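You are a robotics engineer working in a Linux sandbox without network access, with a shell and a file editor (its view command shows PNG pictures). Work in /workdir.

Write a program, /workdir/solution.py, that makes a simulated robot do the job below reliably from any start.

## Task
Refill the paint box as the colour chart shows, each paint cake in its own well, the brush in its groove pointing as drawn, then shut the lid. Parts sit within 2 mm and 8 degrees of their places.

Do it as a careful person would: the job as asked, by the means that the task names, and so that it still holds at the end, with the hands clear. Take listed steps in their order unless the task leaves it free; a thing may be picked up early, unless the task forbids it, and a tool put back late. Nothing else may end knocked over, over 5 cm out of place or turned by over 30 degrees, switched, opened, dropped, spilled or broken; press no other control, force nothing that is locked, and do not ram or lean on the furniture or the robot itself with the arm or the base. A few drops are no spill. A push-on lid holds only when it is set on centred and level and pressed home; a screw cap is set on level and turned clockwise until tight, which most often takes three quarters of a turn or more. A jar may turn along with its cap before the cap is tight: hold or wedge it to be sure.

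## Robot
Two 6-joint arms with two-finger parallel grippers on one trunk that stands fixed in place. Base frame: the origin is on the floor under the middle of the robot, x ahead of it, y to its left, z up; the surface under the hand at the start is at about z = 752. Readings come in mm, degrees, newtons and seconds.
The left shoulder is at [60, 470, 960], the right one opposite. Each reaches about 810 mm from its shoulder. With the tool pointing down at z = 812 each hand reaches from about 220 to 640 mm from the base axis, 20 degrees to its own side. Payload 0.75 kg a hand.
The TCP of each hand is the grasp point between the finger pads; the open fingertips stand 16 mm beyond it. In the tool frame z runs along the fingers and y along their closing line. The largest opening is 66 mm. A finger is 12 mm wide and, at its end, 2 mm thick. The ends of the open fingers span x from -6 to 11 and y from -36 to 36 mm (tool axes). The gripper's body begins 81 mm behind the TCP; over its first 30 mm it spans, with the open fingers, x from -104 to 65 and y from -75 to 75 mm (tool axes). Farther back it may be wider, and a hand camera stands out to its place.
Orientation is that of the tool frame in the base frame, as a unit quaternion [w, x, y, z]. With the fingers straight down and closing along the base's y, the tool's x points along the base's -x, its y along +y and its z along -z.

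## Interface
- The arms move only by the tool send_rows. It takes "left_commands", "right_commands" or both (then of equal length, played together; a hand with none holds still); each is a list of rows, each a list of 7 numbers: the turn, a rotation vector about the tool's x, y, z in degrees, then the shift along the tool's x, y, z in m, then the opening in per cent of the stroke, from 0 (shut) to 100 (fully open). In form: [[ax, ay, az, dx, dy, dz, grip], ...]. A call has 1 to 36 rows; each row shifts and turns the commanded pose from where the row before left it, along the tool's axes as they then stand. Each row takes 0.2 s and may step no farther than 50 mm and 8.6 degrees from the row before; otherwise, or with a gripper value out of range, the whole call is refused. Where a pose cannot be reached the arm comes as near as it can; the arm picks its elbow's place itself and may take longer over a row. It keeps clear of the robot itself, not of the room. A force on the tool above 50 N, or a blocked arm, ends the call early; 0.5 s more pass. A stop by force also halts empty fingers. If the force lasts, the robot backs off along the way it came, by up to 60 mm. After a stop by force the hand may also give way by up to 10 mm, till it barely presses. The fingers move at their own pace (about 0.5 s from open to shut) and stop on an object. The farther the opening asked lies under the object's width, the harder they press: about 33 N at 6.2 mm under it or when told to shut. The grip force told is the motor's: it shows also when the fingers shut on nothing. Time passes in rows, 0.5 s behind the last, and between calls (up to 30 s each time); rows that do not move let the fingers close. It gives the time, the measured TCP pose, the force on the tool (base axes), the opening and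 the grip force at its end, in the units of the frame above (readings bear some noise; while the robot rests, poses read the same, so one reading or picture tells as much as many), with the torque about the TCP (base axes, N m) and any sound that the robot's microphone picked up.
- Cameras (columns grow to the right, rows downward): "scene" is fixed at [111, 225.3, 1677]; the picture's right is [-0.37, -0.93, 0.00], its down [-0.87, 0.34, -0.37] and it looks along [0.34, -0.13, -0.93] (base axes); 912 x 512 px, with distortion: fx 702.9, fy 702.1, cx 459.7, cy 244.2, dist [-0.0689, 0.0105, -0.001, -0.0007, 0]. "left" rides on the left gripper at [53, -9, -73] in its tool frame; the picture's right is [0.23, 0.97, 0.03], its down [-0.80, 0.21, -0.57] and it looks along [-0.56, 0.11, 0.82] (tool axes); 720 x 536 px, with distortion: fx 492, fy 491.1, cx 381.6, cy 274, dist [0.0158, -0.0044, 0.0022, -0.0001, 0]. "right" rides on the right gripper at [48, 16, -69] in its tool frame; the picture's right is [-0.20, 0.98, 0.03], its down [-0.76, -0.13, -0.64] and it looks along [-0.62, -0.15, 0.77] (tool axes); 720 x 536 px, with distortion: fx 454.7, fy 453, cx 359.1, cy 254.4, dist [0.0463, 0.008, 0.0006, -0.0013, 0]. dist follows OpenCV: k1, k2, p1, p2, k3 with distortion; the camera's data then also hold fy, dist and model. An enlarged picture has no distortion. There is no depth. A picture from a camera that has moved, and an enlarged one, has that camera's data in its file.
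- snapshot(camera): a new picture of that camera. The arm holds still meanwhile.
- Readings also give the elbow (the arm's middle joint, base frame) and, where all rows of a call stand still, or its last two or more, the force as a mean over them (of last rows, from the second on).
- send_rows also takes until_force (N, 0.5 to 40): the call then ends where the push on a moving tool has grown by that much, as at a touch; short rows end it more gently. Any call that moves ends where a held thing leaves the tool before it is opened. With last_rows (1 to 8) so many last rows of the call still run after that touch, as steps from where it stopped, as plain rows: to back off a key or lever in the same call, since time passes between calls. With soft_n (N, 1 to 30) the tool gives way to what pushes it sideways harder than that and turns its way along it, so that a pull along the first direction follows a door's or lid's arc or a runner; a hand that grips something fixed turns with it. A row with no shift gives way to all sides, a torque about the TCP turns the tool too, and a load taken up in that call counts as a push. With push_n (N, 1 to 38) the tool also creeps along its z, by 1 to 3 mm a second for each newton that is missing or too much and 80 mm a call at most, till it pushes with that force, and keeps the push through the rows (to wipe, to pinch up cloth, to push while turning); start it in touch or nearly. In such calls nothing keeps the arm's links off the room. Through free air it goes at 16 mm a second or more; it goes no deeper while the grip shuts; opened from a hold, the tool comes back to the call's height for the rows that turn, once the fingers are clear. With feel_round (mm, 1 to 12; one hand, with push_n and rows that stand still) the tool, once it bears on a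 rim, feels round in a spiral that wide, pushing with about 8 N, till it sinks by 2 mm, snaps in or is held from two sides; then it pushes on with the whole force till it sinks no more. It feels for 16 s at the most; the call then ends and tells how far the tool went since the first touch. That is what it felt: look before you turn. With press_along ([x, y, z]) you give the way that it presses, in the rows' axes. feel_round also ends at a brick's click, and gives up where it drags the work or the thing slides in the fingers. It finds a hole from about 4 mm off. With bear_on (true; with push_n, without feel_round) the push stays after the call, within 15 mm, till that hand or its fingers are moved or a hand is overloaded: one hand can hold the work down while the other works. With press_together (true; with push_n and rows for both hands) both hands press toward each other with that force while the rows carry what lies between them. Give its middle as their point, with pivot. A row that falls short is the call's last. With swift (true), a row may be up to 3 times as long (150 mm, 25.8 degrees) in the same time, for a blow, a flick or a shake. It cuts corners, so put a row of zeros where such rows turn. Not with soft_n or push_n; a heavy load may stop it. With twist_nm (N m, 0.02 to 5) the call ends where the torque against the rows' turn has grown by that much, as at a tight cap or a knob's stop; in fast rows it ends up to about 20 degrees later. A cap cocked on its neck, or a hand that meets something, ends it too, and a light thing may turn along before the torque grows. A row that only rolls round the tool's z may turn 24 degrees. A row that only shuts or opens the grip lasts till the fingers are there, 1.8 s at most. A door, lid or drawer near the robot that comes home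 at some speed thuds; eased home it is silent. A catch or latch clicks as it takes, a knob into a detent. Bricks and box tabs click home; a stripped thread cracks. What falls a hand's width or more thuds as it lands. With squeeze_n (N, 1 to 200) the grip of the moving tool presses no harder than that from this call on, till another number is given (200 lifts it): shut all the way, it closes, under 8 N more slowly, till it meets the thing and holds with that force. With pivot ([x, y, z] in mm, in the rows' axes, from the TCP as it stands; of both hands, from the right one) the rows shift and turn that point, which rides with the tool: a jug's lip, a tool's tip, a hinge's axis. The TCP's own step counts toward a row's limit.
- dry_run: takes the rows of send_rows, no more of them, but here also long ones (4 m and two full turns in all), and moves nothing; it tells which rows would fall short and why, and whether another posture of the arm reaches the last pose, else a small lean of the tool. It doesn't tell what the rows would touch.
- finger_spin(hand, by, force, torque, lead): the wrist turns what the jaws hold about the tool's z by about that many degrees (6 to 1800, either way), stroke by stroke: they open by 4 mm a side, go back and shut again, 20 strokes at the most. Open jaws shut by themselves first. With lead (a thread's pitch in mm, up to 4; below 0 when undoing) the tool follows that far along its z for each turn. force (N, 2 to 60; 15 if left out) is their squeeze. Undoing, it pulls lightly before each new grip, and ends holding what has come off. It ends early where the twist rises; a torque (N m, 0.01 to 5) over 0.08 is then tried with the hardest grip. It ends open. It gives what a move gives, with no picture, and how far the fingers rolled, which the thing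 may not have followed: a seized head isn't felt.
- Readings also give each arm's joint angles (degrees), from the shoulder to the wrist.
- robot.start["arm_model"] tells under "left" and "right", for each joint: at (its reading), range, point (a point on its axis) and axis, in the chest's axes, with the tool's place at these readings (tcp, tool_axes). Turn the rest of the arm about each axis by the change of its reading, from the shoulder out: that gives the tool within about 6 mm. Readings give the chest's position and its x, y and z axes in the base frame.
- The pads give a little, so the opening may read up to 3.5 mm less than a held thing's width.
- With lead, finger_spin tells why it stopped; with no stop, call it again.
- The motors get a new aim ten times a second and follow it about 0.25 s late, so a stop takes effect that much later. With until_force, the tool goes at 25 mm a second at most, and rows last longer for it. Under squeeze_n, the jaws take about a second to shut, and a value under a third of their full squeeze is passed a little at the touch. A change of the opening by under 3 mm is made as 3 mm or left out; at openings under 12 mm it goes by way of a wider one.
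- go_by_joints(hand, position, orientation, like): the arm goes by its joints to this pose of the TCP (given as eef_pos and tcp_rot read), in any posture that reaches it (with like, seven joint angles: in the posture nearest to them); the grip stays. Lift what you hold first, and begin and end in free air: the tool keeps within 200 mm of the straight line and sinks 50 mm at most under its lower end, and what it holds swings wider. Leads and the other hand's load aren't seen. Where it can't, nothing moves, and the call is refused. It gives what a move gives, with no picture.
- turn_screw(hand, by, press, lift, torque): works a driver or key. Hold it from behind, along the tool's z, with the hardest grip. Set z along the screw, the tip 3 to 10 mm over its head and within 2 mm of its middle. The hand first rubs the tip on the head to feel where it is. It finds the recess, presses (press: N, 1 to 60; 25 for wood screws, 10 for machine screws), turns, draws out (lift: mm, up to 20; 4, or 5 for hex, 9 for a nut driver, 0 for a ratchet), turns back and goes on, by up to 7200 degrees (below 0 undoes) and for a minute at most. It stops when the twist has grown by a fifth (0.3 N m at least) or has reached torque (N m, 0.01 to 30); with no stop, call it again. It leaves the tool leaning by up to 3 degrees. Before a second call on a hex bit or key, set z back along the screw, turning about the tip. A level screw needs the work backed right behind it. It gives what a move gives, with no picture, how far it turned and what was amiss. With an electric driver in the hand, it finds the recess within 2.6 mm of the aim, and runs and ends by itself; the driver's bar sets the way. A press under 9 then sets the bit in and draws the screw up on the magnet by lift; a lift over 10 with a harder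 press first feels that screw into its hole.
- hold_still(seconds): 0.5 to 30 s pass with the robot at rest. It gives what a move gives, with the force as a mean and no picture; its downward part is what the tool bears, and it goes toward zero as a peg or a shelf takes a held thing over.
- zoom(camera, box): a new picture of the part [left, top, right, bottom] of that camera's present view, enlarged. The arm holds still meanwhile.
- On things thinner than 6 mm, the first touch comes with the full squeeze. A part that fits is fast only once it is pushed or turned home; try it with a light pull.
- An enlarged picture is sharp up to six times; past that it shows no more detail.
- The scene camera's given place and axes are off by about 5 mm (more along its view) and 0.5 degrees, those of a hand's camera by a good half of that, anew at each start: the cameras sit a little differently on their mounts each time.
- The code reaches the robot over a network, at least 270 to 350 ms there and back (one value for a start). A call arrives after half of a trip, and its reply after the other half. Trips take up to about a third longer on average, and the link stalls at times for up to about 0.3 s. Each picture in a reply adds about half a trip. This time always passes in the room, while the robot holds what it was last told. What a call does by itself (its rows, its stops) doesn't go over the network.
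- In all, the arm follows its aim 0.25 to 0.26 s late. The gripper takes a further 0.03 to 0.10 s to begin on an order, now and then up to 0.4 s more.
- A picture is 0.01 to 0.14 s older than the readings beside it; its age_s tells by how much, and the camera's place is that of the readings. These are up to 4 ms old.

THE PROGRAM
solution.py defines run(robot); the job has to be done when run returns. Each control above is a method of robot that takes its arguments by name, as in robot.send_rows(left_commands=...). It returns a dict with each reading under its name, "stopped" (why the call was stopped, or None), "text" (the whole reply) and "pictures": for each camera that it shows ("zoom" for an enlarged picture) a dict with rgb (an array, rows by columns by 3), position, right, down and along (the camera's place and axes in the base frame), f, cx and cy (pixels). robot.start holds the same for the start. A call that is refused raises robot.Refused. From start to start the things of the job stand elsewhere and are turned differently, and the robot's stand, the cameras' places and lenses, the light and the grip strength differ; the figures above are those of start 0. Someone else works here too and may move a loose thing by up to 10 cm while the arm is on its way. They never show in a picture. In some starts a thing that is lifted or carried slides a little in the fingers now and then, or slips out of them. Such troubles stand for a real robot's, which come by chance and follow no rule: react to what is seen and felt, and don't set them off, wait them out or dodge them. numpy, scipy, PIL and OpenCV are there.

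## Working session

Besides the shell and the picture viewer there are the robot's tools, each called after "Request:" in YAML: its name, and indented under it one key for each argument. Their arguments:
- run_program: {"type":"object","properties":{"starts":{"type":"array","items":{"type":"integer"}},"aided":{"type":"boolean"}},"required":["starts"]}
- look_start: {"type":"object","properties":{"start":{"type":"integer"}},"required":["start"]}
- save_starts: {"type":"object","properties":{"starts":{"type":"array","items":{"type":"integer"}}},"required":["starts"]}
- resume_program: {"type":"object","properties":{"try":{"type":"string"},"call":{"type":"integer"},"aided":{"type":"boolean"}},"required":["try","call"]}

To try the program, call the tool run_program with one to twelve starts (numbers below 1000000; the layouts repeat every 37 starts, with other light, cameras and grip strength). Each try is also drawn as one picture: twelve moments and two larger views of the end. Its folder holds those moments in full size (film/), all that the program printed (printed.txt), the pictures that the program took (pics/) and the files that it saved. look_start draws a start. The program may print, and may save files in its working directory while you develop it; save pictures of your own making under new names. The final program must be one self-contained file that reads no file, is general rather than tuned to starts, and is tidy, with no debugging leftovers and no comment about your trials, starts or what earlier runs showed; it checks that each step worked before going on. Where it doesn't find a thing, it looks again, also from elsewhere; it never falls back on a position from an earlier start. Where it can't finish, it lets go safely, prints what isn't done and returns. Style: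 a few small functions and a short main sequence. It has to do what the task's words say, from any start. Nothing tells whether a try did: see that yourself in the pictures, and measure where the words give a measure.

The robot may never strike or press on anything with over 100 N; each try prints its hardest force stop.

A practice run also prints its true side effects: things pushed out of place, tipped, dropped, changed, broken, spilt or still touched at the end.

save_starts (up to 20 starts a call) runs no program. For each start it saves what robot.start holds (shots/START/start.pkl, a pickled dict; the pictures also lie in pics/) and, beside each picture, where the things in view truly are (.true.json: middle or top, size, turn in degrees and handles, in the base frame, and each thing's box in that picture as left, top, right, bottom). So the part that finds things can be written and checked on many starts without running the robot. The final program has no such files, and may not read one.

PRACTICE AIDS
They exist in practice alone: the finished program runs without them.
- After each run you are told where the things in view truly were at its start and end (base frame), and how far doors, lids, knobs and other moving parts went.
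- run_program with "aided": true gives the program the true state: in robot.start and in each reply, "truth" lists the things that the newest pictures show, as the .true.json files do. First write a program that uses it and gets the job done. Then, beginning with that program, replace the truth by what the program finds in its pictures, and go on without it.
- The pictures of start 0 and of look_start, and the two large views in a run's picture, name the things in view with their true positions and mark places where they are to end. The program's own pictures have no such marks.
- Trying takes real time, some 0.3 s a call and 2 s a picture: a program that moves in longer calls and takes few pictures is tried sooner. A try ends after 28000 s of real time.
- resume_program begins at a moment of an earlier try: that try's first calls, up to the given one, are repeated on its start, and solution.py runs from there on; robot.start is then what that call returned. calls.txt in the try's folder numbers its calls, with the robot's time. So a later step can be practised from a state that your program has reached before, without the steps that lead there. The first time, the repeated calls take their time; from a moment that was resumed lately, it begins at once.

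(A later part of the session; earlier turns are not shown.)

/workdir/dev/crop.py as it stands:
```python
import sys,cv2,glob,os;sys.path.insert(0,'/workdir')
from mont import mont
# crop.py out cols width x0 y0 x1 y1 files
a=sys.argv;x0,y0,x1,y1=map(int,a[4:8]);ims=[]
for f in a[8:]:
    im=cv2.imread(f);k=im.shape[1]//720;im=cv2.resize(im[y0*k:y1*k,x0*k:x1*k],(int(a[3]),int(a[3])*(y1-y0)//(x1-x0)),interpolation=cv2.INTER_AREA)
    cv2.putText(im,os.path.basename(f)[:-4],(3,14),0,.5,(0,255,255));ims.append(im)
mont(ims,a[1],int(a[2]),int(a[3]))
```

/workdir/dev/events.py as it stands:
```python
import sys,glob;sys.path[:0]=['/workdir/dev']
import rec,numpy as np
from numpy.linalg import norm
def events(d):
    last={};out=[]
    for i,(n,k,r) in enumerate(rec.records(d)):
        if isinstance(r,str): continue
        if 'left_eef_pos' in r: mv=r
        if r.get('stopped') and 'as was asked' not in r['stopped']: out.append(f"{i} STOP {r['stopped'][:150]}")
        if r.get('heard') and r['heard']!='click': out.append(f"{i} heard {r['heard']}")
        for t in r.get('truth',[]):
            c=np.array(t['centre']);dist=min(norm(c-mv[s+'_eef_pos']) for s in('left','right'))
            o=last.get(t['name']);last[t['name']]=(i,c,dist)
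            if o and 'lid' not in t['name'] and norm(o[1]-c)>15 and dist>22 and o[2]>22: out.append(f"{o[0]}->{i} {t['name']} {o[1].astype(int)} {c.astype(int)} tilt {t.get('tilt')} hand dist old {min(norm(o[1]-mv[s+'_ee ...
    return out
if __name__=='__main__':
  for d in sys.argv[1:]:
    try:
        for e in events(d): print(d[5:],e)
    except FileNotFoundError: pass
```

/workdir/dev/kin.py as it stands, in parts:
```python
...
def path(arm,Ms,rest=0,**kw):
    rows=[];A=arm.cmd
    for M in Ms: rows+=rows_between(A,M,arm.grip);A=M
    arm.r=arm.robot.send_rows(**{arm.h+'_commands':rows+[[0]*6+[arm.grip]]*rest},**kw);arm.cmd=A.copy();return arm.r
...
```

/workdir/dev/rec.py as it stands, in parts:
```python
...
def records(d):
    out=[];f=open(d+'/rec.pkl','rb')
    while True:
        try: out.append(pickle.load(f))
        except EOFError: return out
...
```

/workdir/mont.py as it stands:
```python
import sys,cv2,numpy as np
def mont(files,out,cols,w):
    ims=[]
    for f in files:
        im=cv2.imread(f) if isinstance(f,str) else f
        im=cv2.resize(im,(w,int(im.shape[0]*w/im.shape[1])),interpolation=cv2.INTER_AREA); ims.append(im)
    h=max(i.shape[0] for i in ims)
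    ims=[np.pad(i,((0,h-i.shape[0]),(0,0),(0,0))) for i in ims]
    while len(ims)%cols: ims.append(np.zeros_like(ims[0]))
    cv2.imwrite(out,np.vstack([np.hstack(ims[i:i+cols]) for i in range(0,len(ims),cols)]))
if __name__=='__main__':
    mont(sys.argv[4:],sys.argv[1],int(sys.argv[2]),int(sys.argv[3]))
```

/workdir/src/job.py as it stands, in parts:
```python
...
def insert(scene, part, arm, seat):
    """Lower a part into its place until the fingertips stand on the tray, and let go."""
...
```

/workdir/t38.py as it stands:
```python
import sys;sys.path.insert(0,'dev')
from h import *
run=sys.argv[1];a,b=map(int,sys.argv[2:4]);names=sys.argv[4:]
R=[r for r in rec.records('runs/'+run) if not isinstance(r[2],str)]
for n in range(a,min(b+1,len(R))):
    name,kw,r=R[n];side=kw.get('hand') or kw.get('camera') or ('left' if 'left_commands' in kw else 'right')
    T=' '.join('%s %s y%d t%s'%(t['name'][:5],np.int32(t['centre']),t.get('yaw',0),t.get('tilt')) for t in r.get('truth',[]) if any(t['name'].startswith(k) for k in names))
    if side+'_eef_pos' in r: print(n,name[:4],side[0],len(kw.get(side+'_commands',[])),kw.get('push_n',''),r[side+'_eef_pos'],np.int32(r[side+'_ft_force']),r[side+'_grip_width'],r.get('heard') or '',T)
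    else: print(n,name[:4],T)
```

```bash
cd /workdir; d=runs/025_start8/dbg; python dev/crop.py v/a.png 3 560 0 0 1440 1072 $d/0063* $d/0065* $d/0142* $d/0156* $d/0197* $d/0237*; python t38.py 025_start8 141 155 water "paint box" yellow | cut -c1-170
```

```text
141 send l 10  [326.2, 12.2, 773.9] [-1  1  3] 28.5  water [434 174 753] y-59 t0 yello [326   9 747] y-11 t0 paint [368 134 800] y0 tNone
142 snap water [434 174 753] y-59 t0 yello [326   9 747] y-11 t0 paint [368 134 800] y0 tNone
143 send l 4  [328.3, 9.9, 773.7] [-3  6 11] 28.5  water [434 174 753] y-59 t0 yello [328   7 747] y-11 t0 paint [368 134 800] y0 tNone
144 send l 4  [328.8, 8.6, 773.8] [ 3 -1 13] 28.5  water [434 174 753] y-59 t0 yello [328   5 747] y-11 t0 paint [368 134 800] y0 tNone
145 go_b l 0  [328.3, 8.9, 773.8] [-2  4  0] 28.5  water [434 174 753] y-59 t0 yello [328   5 747] y-11 t0 paint [368 134 800] y0 tNone
146 send l 4  [328.5, 8.6, 773.6] [ 5 -4 12] 28.5  water [434 174 753] y-59 t0 yello [328   5 748] y-11 t1 paint [368 134 800] y0 tNone
147 send l 4  [327.8, 8.3, 773.9] [ 4 -4 12] 28.5  water [434 174 753] y-59 t0 yello [328   5 748] y-11 t1 paint [368 134 800] y0 tNone
148 send l 4  [327.8, 8.1, 773.9] [ 3 -6 13] 28.5  water [434 174 753] y-59 t0 yello [328   4 747] y-11 t0 paint [368 134 800] y0 tNone
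149 go_b l 0  [327.4, 8.4, 774.0] [-2  3  0] 28.5  water [434 174 753] y-59 t0 yello [328   5 748] y-11 t1 paint [368 134 800] y0 tNone
150 send l 4  [325.8, 8.5, 773.8] [-1  2 13] 28.5  water [434 174 753] y-59 t0 yello [327   5 748] y-11 t0 paint [368 134 800] y0 tNone
151 go_b l 0  [325.6, 8.6, 773.9] [ 0 -1  1] 28.5  water [434 174 753] y-59 t0 yello [327   5 747] y-11 t0 paint [368 134 800] y0 tNone
152 send l 4  [326.2, 8.3, 773.8] [ 2 -4 13] 28.5  water [434 174 753] y-59 t0 yello [327   4 747] y-11 t0 paint [368 134 800] y0 tNone
153 send l 6 2.5 [324.4, 10.4, 773.7] [ 3 -6  5] 28.5  water [434 174 753] y-59 t0 yello [327   6 747] y-11 t0 paint [368 134 800] y0 tNone
154 go_b l 0  [324.1, 10.7, 773.7] [ 0 -1  2] 28.5  water [434 174 753] y-59 t0 yello [327   6 747] y-11 t0 paint [368 134 800] y0 tNone
155 send l 5  [326.0, 11.8, 774.0] [-4  9  2] 28.5  water [434 174 753] y-59 t0 yello [327   6 747] y-11 t0 paint [368 134 800] y0 tNone
```

View /workdir/v/a.png

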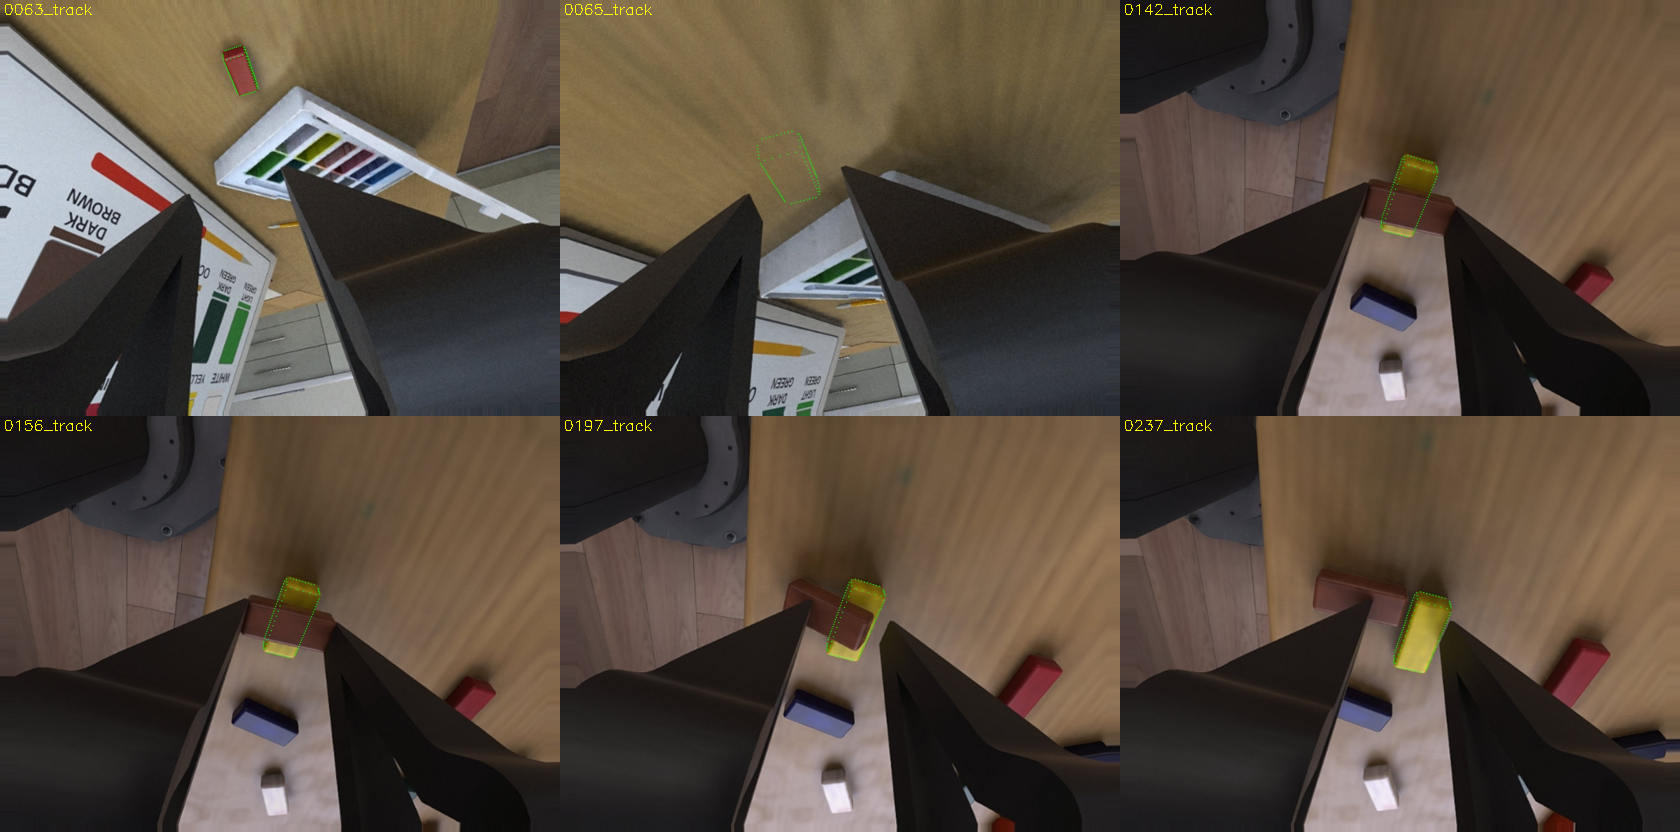

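```bash
cd /workdir; python t38.py 025_start8 126 140 water "light brown" | cut -c1-150; awk '$1>=118 && $1<=137' runs/025_start8/log.txt | grep -E "PRESSED|RESULT"; d=runs/025_start8/dbg; python dev/crop.py v/a.png 3 560 300 100 1200 800 $(ls $d/01[23]* | tail -3)
```

```text
126 go_b l 0  [453.4, 198.2, 783.9] [ 0  0 -1] 27.9  water [442 174 753] y-67 t0 light [454 187 767] y113 t2
127 send l 4  [452.2, 199.3, 783.6] [-1  0  2] 27.9  water [442 174 753] y-67 t0 light [452 188 767] y112 t1
128 send l 3  [449.4, 200.2, 781.8] [2 0 2] 27.9  water [442 174 753] y-67 t0 light [449 190 765] y112 t1
129 send l 2  [451.2, 200.1, 781.9] [-4  2  1] 27.9  water [442 174 753] y-67 t0 light [451 189 765] y113 t1
130 send l 3  [450.4, 199.8, 781.9] [-3  2  0] 27.9  water [442 174 753] y-67 t0 light [450 189 765] y112 t1
131 snap water [442 174 753] y-67 t0 light [450 189 765] y112 t1
132 send l 6 2.5 [451.6, 199.2, 777.4] [-4  1  7] 27.9  water [443 173 753] y-67 t0 light [452 188 761] y113 t2
133 snap water [443 173 753] y-67 t0 light [452 188 761] y113 t2
134 send l 2  [451.5, 198.7, 777.3] [-4  3  7] 33.1  water [441 172 753] y-66 t0 light [450 187 760] y114 t1
135 go_b l 0  [451.7, 198.3, 777.3] [0 0 0] 33.1  water [441 172 753] y-66 t0 light [449 187 760] y114 t1
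136 send l 5  [449.6, 199.5, 810.5] [-1  1 -4] 33.1  water [438 177 780] y-66 t22 light [448 189 793] y114 t1
137 snap water [438 177 780] y-66 t22 light [448 189 793] y114 t1
138 send l 36  [343.7, 39.8, 892.9] [-6  8  0] 28.5  water [434 174 753] y-59 t0 light [343  38 875] y-68 t11
139 send l 12  [325.8, 11.9, 873.8] [1 0 1] 28.5  water [434 174 753] y-59 t0 light [326  10 856] y-100 t10
140 snap water [434 174 753] y-59 t0 light [326  10 856] y-100 t10
120   PRESSED [-2.99 -1.81 -0.77] 4.10 3.02
125   PRESSED [-2.99 -2.84 1.69] 6.98 3.02
133   PRESSED [-0.01 -0.64 -4.76] 0.62 3.02
137 RESULT paint cake 10 [-3.51 -0.80 49.00] yaw 0 tilt 1 box [438.0, 177.0, 780.0] -66
```

View /workdir/v/a.png

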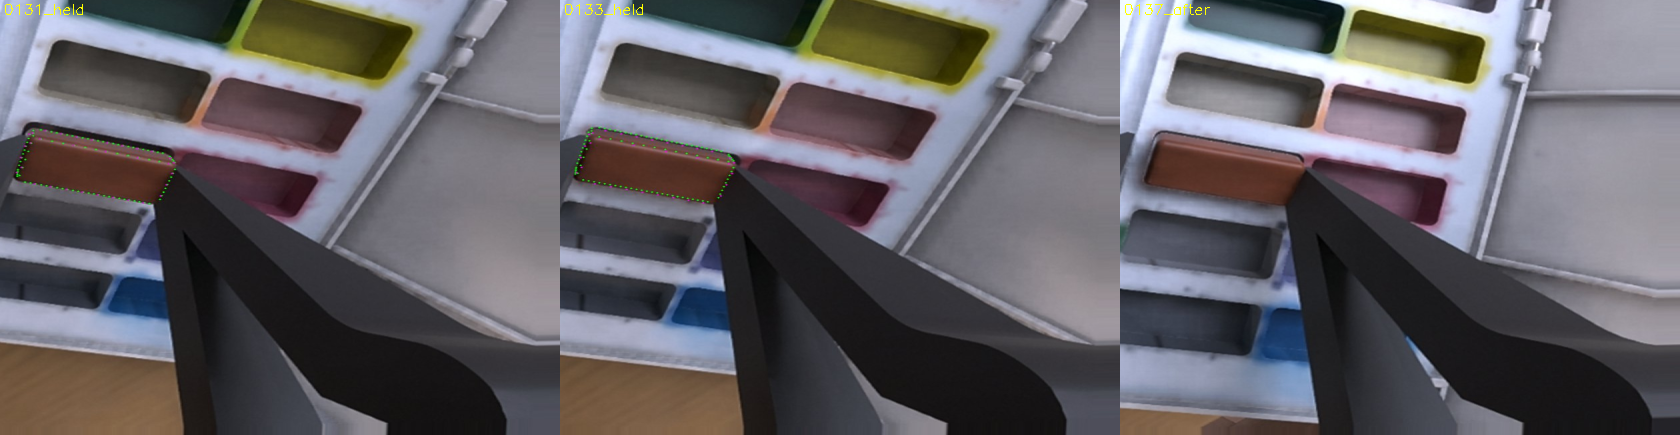

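```bash
cd /workdir; for s in 0 3 5 7 12 20 29; do grep RESULT runs/025_start$s/log.txt | sed -E 's/.*\[(-?[0-9]+\.[0-9])[0-9] (-?[0-9]+\.[0-9])[0-9] ([0-9]+)\.00\] yaw (-?[0-9]+) tilt ([0-9]+).*/\1,\2,\3,t\5/' | tr '\n' ' '; echo; done; python dev/events.py runs/025_start{3,5,7,12,20} | cut -c1-150 | head -30; grep -h "  shut" runs/025_*/log.txt | wc -l;  grep -h "CARRY" runs/025_*/log.txt | wc -l; grep -B3 "not where" runs/025_start{7,12}/log.txt | grep -v box | cut -c10-130
```

```text
-0.6,0.5,10,t0 0.3,1.1,10,t0 -1.1,1.1,10,t0 -1.1,1.5,10,t0 0.5,0.5,10,t0 -0.3,1.1,10,t0 -0.4,1.1,10,t0 0.1,0.1,10,t0 0.4,0.5,10,t0 -0.5,-0.8,10,t0 -0.3,0.5,10,t0 0.1,0.5,10,t0 0.7,-0.0,13,t0 
-0.6,1.5,11,t0 
0.0,0.7,11,t0 
0.2,0.4,12,t0 0.1,2.0,12,t0 0.6,0.2,12,t0 0.1,0.3,12,t0 -0.0,0.5,12,t0 0.0,-0.1,12,t0 0.6,1.7,12,t0 0.6,0.2,12,t0 0.4,0.7,12,t0 -0.3,0.0,12,t0 -0.1,0.4,12,t0 -0.0,-0.4,12,t0 
-0.2,0.4,11,t0 0.2,-0.2,11,t0 -1.0,0.8,11,t0 -0.3,1.1,11,t0 -0.1,1.9,11,t0 -0.5,0.0,11,t0 0.6,1.5,11,t0 0.1,1.4,11,t0 0.4,0.6,11,t0 0.2,-0.0,11,t0 0.4,1.6,11,t0 
0.0,1.4,11,t0 0.1,0.5,12,t0 -0.0,-0.0,12,t0 -0.7,1.8,12,t0 0.3,0.8,12,t0 -1.2,0.5,12,t0 0.3,-0.3,12,t0 0.1,0.2,12,t0 -0.9,-0.1,12,t0 -0.6,0.4,12,t0 0.4,1.3,12,t0 -1.2,1.5,12,t0 0.2,1.4,14,t0 
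0.7,0.9,12,t0 0.0,0.5,12,t0 0.7,0.4,12,t0 -0.0,0.8,12,t0 0.5,0.8,12,t0 -0.2,0.5,12,t0 -0.5,-0.1,12,t0 -0.1,1.7,12,t0 0.8,0.7,12,t0 0.0,2.0,12,t0 0.3,-0.0,12,t0 -0.0,0.7,12,t0 0.4,1.5,15,t0 
025_start3 177->178 scarlet paint cake [361 -53 748] [360 -52 777] tilt 1 hand dist old 46
025_start3 242->243 scarlet paint cake [295 135 808] [284 129 774] tilt 5 hand dist old 32
025_start3 243->244 scarlet paint cake [284 129 774] [284 129 755] tilt 5 hand dist old 26
025_start3 297->298 ochre paint cake [395 -99 748] [396 -99 777] tilt 1 hand dist old 41
025_start3 446 STOP stopped in row 21 (left hand): the held thing left the tool; the commanded pose is now the measured one
025_start5 267->268 light brown paint cake [421  18 777] [422  20 759] tilt 0 hand dist old 16
025_start7 104->105 light brown paint cake [198  42 888] [296  26 785] tilt 0 hand dist old 121
025_start7 168->169 light brown paint cake [296  33 777] [296  32 816] tilt 1 hand dist old 58
025_start7 169->170 light brown paint cake [296  32 816] [250  50 923] tilt 13 hand dist old 139
025_start7 740->741 yellow paint cake [234  77 885] [237  94 887] tilt 4 hand dist old 34
025_start7 742->743 yellow paint cake [237  94 887] [335  78 784] tilt 4 hand dist old 120
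025_start7 804->805 yellow paint cake [339  86 779] [338  86 818] tilt 4 hand dist old 59
025_start7 805->806 yellow paint cake [338  86 818] [258  67 920] tilt 12 hand dist old 150
025_start7 848->849 dark green paint cake [ 299 -289  758] [ 266 -200  758] tilt 0 hand dist old 28
025_start12 998->999 dark brown paint cake [ 514 -278  753] [ 514 -278  782] tilt 1 hand dist old 48
025_start20 65->66 watercolour paint box [421 228 755] [480 286 755] tilt 0 hand dist old 112
025_start20 721->722 crimson paint cake [567 -15 750] [564 -16 776] tilt 0 hand dist old 49
025_start20 723->724 crimson paint cake [564 -16 776] [379  -4 773] tilt 0 hand dist old 201
025_start20 724->725 crimson paint cake [379  -4 773] [380  -3 755] tilt 1 hand dist old 22
025_start20 837->838 yellow paint cake [381  -2 775] [381  -1 756] tilt 1 hand dist old 16
025_start20 874->875 yellow paint cake [387 -18 752] [387 -18 781] tilt 3 hand dist old 48
025_start20 876->877 yellow paint cake [387 -18 781] [485 238 853] tilt 15 hand dist old 274
025_start20 877->878 yellow paint cake [485 238 853] [527 307 879] tilt 6 hand dist old 86
025_start20 879->880 yellow paint cake [527 307 879] [530 306 778] tilt 6 hand dist old 87
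025_start20 915->916 yellow paint cake [543 302 771] [542 302 809] tilt 9 hand dist old 56
025_start20 916->917 yellow paint cake [542 302 809] [510 299 921] tilt 17 hand dist old 133
025_start20 918->919 yellow paint cake [510 299 921] [414 232 814] tilt 9 hand dist old 134
025_start20 919->920 yellow paint cake [414 232 814] [411 212 778] tilt 8 hand dist old 22
025_start20 920->921 yellow paint cake [411 212 778] [412 212 757] tilt 8 hand dist old 22
156
135
start7/log.txt-845 CARRY paint cake 8 1.41 right 27.88 22.00 True [-0.00 -0.00 0.00] 0.54 0.87
start7/log.txt-848   track [-0.14 -0.21 0.20 0.27] 0.79 0.21 0.16 1.18
start7/log.txt-850   track [2.69 -5.61 0.00 5.74] 0.07 0.93 0.59 0.07
start7/log.txt:850 TROUBLE paint cake 8 is not where it was

start12/log.txt-85 SAVED 85
start12/log.txt-85 CARRY paint cake 10 1.68 left 11.17 -11.00 True [-10.99 0.00 179.66] 1.54 0.13
start12/log.txt-88   track [-5.70 24.89 0.12 12.08] 0.33 0.49 0.25 0.29
start12/log.txt:88 TROUBLE paint cake 10 is not where it was

start12/log.txt-966 SAVED 966
start12/log.txt-966 CARRY paint cake 4 0.71 left 11.17 -11.00 True [0.00 0.00 180.00] 0.23 0.48
start12/log.txt-969   track [13.50 33.12 0.28 -31.00] 0.48 0.52 0.36 0.65
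start12/log.txt:969 TROUBLE paint cake 4 is not where it was

start12/log.txt-1130 SAVED 1130
start12/log.txt-1130 CARRY paint cake 12 0.27 left 11.17 -11.00 True [0.00 0.00 -0.00] 0.13 0.13
start12/log.txt-1132   track [-2.62 1.49 0.02 10.99] 0.33 0.35 0.36 0.42
start12/log.txt:1132 TROUBLE paint cake 12 is not where it was

start12/log.txt-1366 SAVED 1366
start12/log.txt-1366 CARRY the brush 0.17 left 5.12 0.00 True [0.00 -0.00 -0.00] 0.00 0.17
start12/log.txt-1368   track [-0.34 0.21 -0.15 0.26] 0.38 0.00 1.00 nan
start12/log.txt:1368 TROUBLE the brush is not where it was
```

```bash
cd /workdir; d=runs/025_start12/dbg; python dev/crop.py v/a.png 3 560 0 0 1440 1072 $d/0088* $d/0969* $d/1132* $d/1368* $d/1393* runs/025_start7/dbg/1012*
```

```text
(no output)
```

View /workdir/v/a.png

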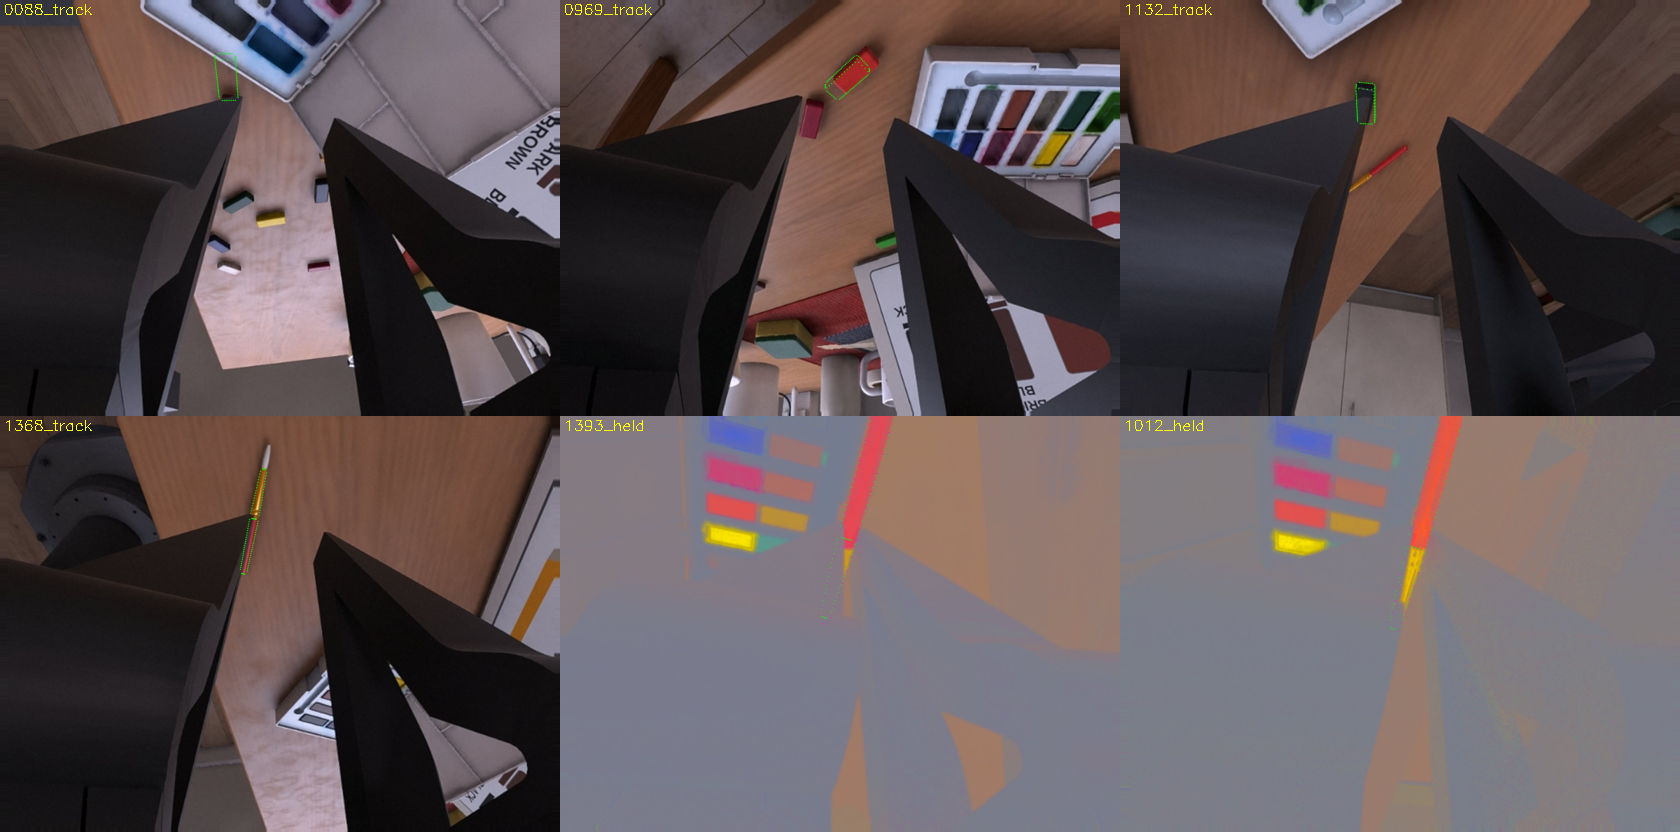

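```bash
cd /workdir; python dev/crop.py v/a.png 2 640 0 0 1440 1072 runs/025_start29/dbg/0891*  runs/025_start29/dbg/0882*; python t38.py 025_start29 888 904 water "paint box" | cut -c1-150
```

```text
888 send l 6  [455.6, 143.4, 831.7] [1 0 2] 43.7  water [483  56 752] y-168 t0 paint [468 129 799] y0 tNone
889 send l 28  [478.5, 29.9, 796.9] [-3  4  0] 43.7  water [483  56 752] y-168 t0 paint [483  54 768] y0 tNone
890 send l 7  [478.1, 30.7, 856.8] [-1  0 -3] 43.7  water [483  56 752] y-168 t0 paint [483  54 768] y0 tNone
891 snap water [483  56 752] y-168 t0 paint [483  54 768] y0 tNone
892 snap water [483  56 752] y-168 t0 paint [483  54 768] y0 tNone
893 send l 36  [486.3, 27.4, 821.5] [-10   9   0] 0.0  water [483  56 752] y-168 t0 paint [483  54 768] y0 tNone
894 send l 13  [488.2, 26.3, 813.0] [-11  12   0] 0.0  water [483  56 752] y-168 t0 paint [483  54 768] y0 tNone
895 send l 5  [488.5, 25.9, 790.0] [ 3 -3  1] 0.0  water [483  56 752] y-168 t0 paint [483  54 768] y0 tNone
896 send l 6 4 [489.3, 24.8, 788.1] [ 1 -1  6] 0.0  water [483  58 752] y-168 t0 paint [483  56 768] y0 tNone
897 send l 6 12 [490.7, 21.5, 787.3] [-5  3 13] 0.0  water [482  63 753] y-168 t1 paint [483  61 768] y0 tNone
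898 send l 6 12 [490.8, 21.5, 787.3] [-5  5 12] 0.0  water [483  63 753] y-168 t1 paint [483  61 768] y0 tNone
899 send l 6 20 [492.4, 14.6, 784.6] [-1  1 16] 0.0 click water [484  58 766] y-168 t18 paint [485  52 778] y0 tNone
900 send l 6 20 [487.3, 17.4, 761.5] [ 4 -5 11] 0.0  water [477  93 752] y-171 t0 paint [477  90 766] y0 tNone
901 send l 6 20 [487.4, 17.3, 761.4] [-11  11  21] 0.0  water [477  93 752] y-171 t0 paint [477  90 766] y0 tNone
902 go_b l 0  [488.0, 17.4, 762.1] [ 0 -1  0] 0.0  water [477  93 752] y-171 t0 paint [477  90 766] y0 tNone
903 send l 7  [486.5, 16.6, 821.7] [ 2 -3 -3] 0.0  water [477  93 752] y-171 t0 paint [477  90 766] y0 tNone
904 send l 23  [300.2, 469.2, 1024.9] [ 0 -2 -3] 0.0  water [477  93 752] y-171 t0
```

View /workdir/v/a.png

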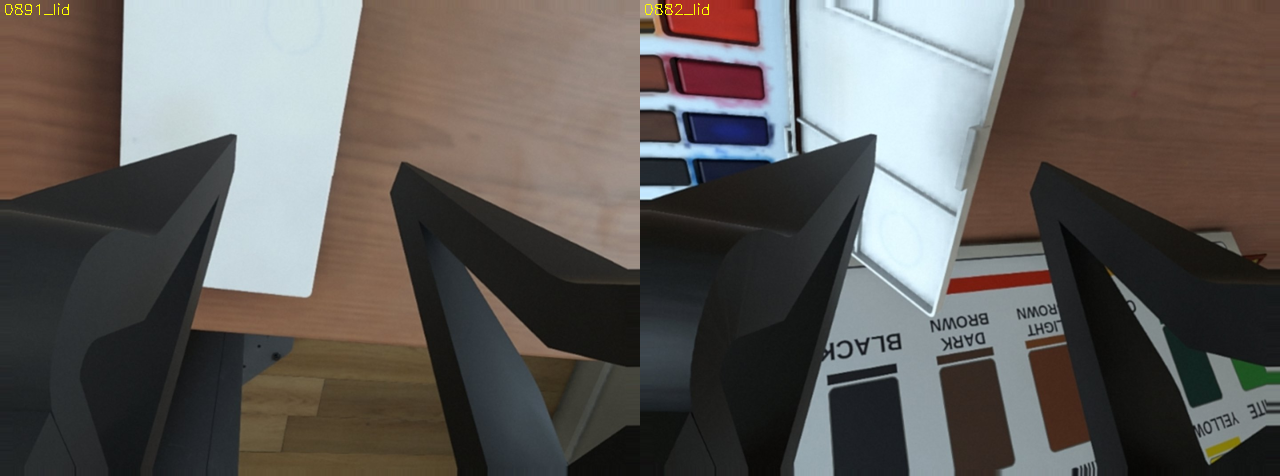

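```bash
cd /workdir; python t38.py 025_start3 440 448 ochre | cut -c1-150; cat > t43.py <<'EOF'
import sys;sys.path.insert(0,'dev')
from h import *
# grip width / force changes while carrying
for d in sorted(glob.glob('runs/025_*')):
    R=[r for r in rec.records(d) if not isinstance(r[2],str)];last={};out=[]
    for n,(name,kw,r) in enumerate(R):
        if name!='send_rows': continue
        side='left' if 'left_commands' in kw else 'right';g=kw[side+'_commands'][0][6];w=r[side+'_grip_width'];f=r[side+'_finger_force']
        if g==0 and side in last and last[side][0]==0 and (abs(w-last[side][1])>.25 or abs(f-last[side][2])>3): out.append((n,last[side][1:],w,f))
        last[side]=(g,w,f)
    print(d,out[:6])
EOF
python t43.py
```

```text
440 snap ochre [361 137 763] y78 t1
441 snap ochre [361 137 763] y78 t1
442 go_b l 0  [367.5, 146.1, 776.6] [0 0 0] 11.2  ochre [361 138 763] y78 t1
443 send l 6  [367.6, 145.6, 816.4] [ 0  0 -4] 11.2  ochre [361 137 803] y78 t1
444 send l 9  [306.8, 149.1, 911.5] [ 4 -6 -1] 11.2  ochre [300 139 898] y60 t11
445 snap ochre [300 139 898] y60 t11
446 send l 27  [293.9, 197.5, 804.5] [0 1 0] 0.0  ochre [290 180 748] y165 t0
447 go_b l 0  [293.9, 197.5, 804.5] [0 1 0] 0.0  ochre [290 180 748] y165 t0
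448 send l 19  [287.5, 477.2, 1019.7] [ 0  0 -2] 0.0  ochre [290 180 748] y165 t0
runs/025_start0 []
runs/025_start12 []
runs/025_start20 []
runs/025_start29 []
runs/025_start3 [(446, (11.2, 20.4), 0.0, 0.1)]
runs/025_start5 []
runs/025_start7 [(361, (11.8, 24.2), 11.5, 24.4), (740, (11.8, 20.3), 11.5, 18.8)]
runs/025_start8 []
```

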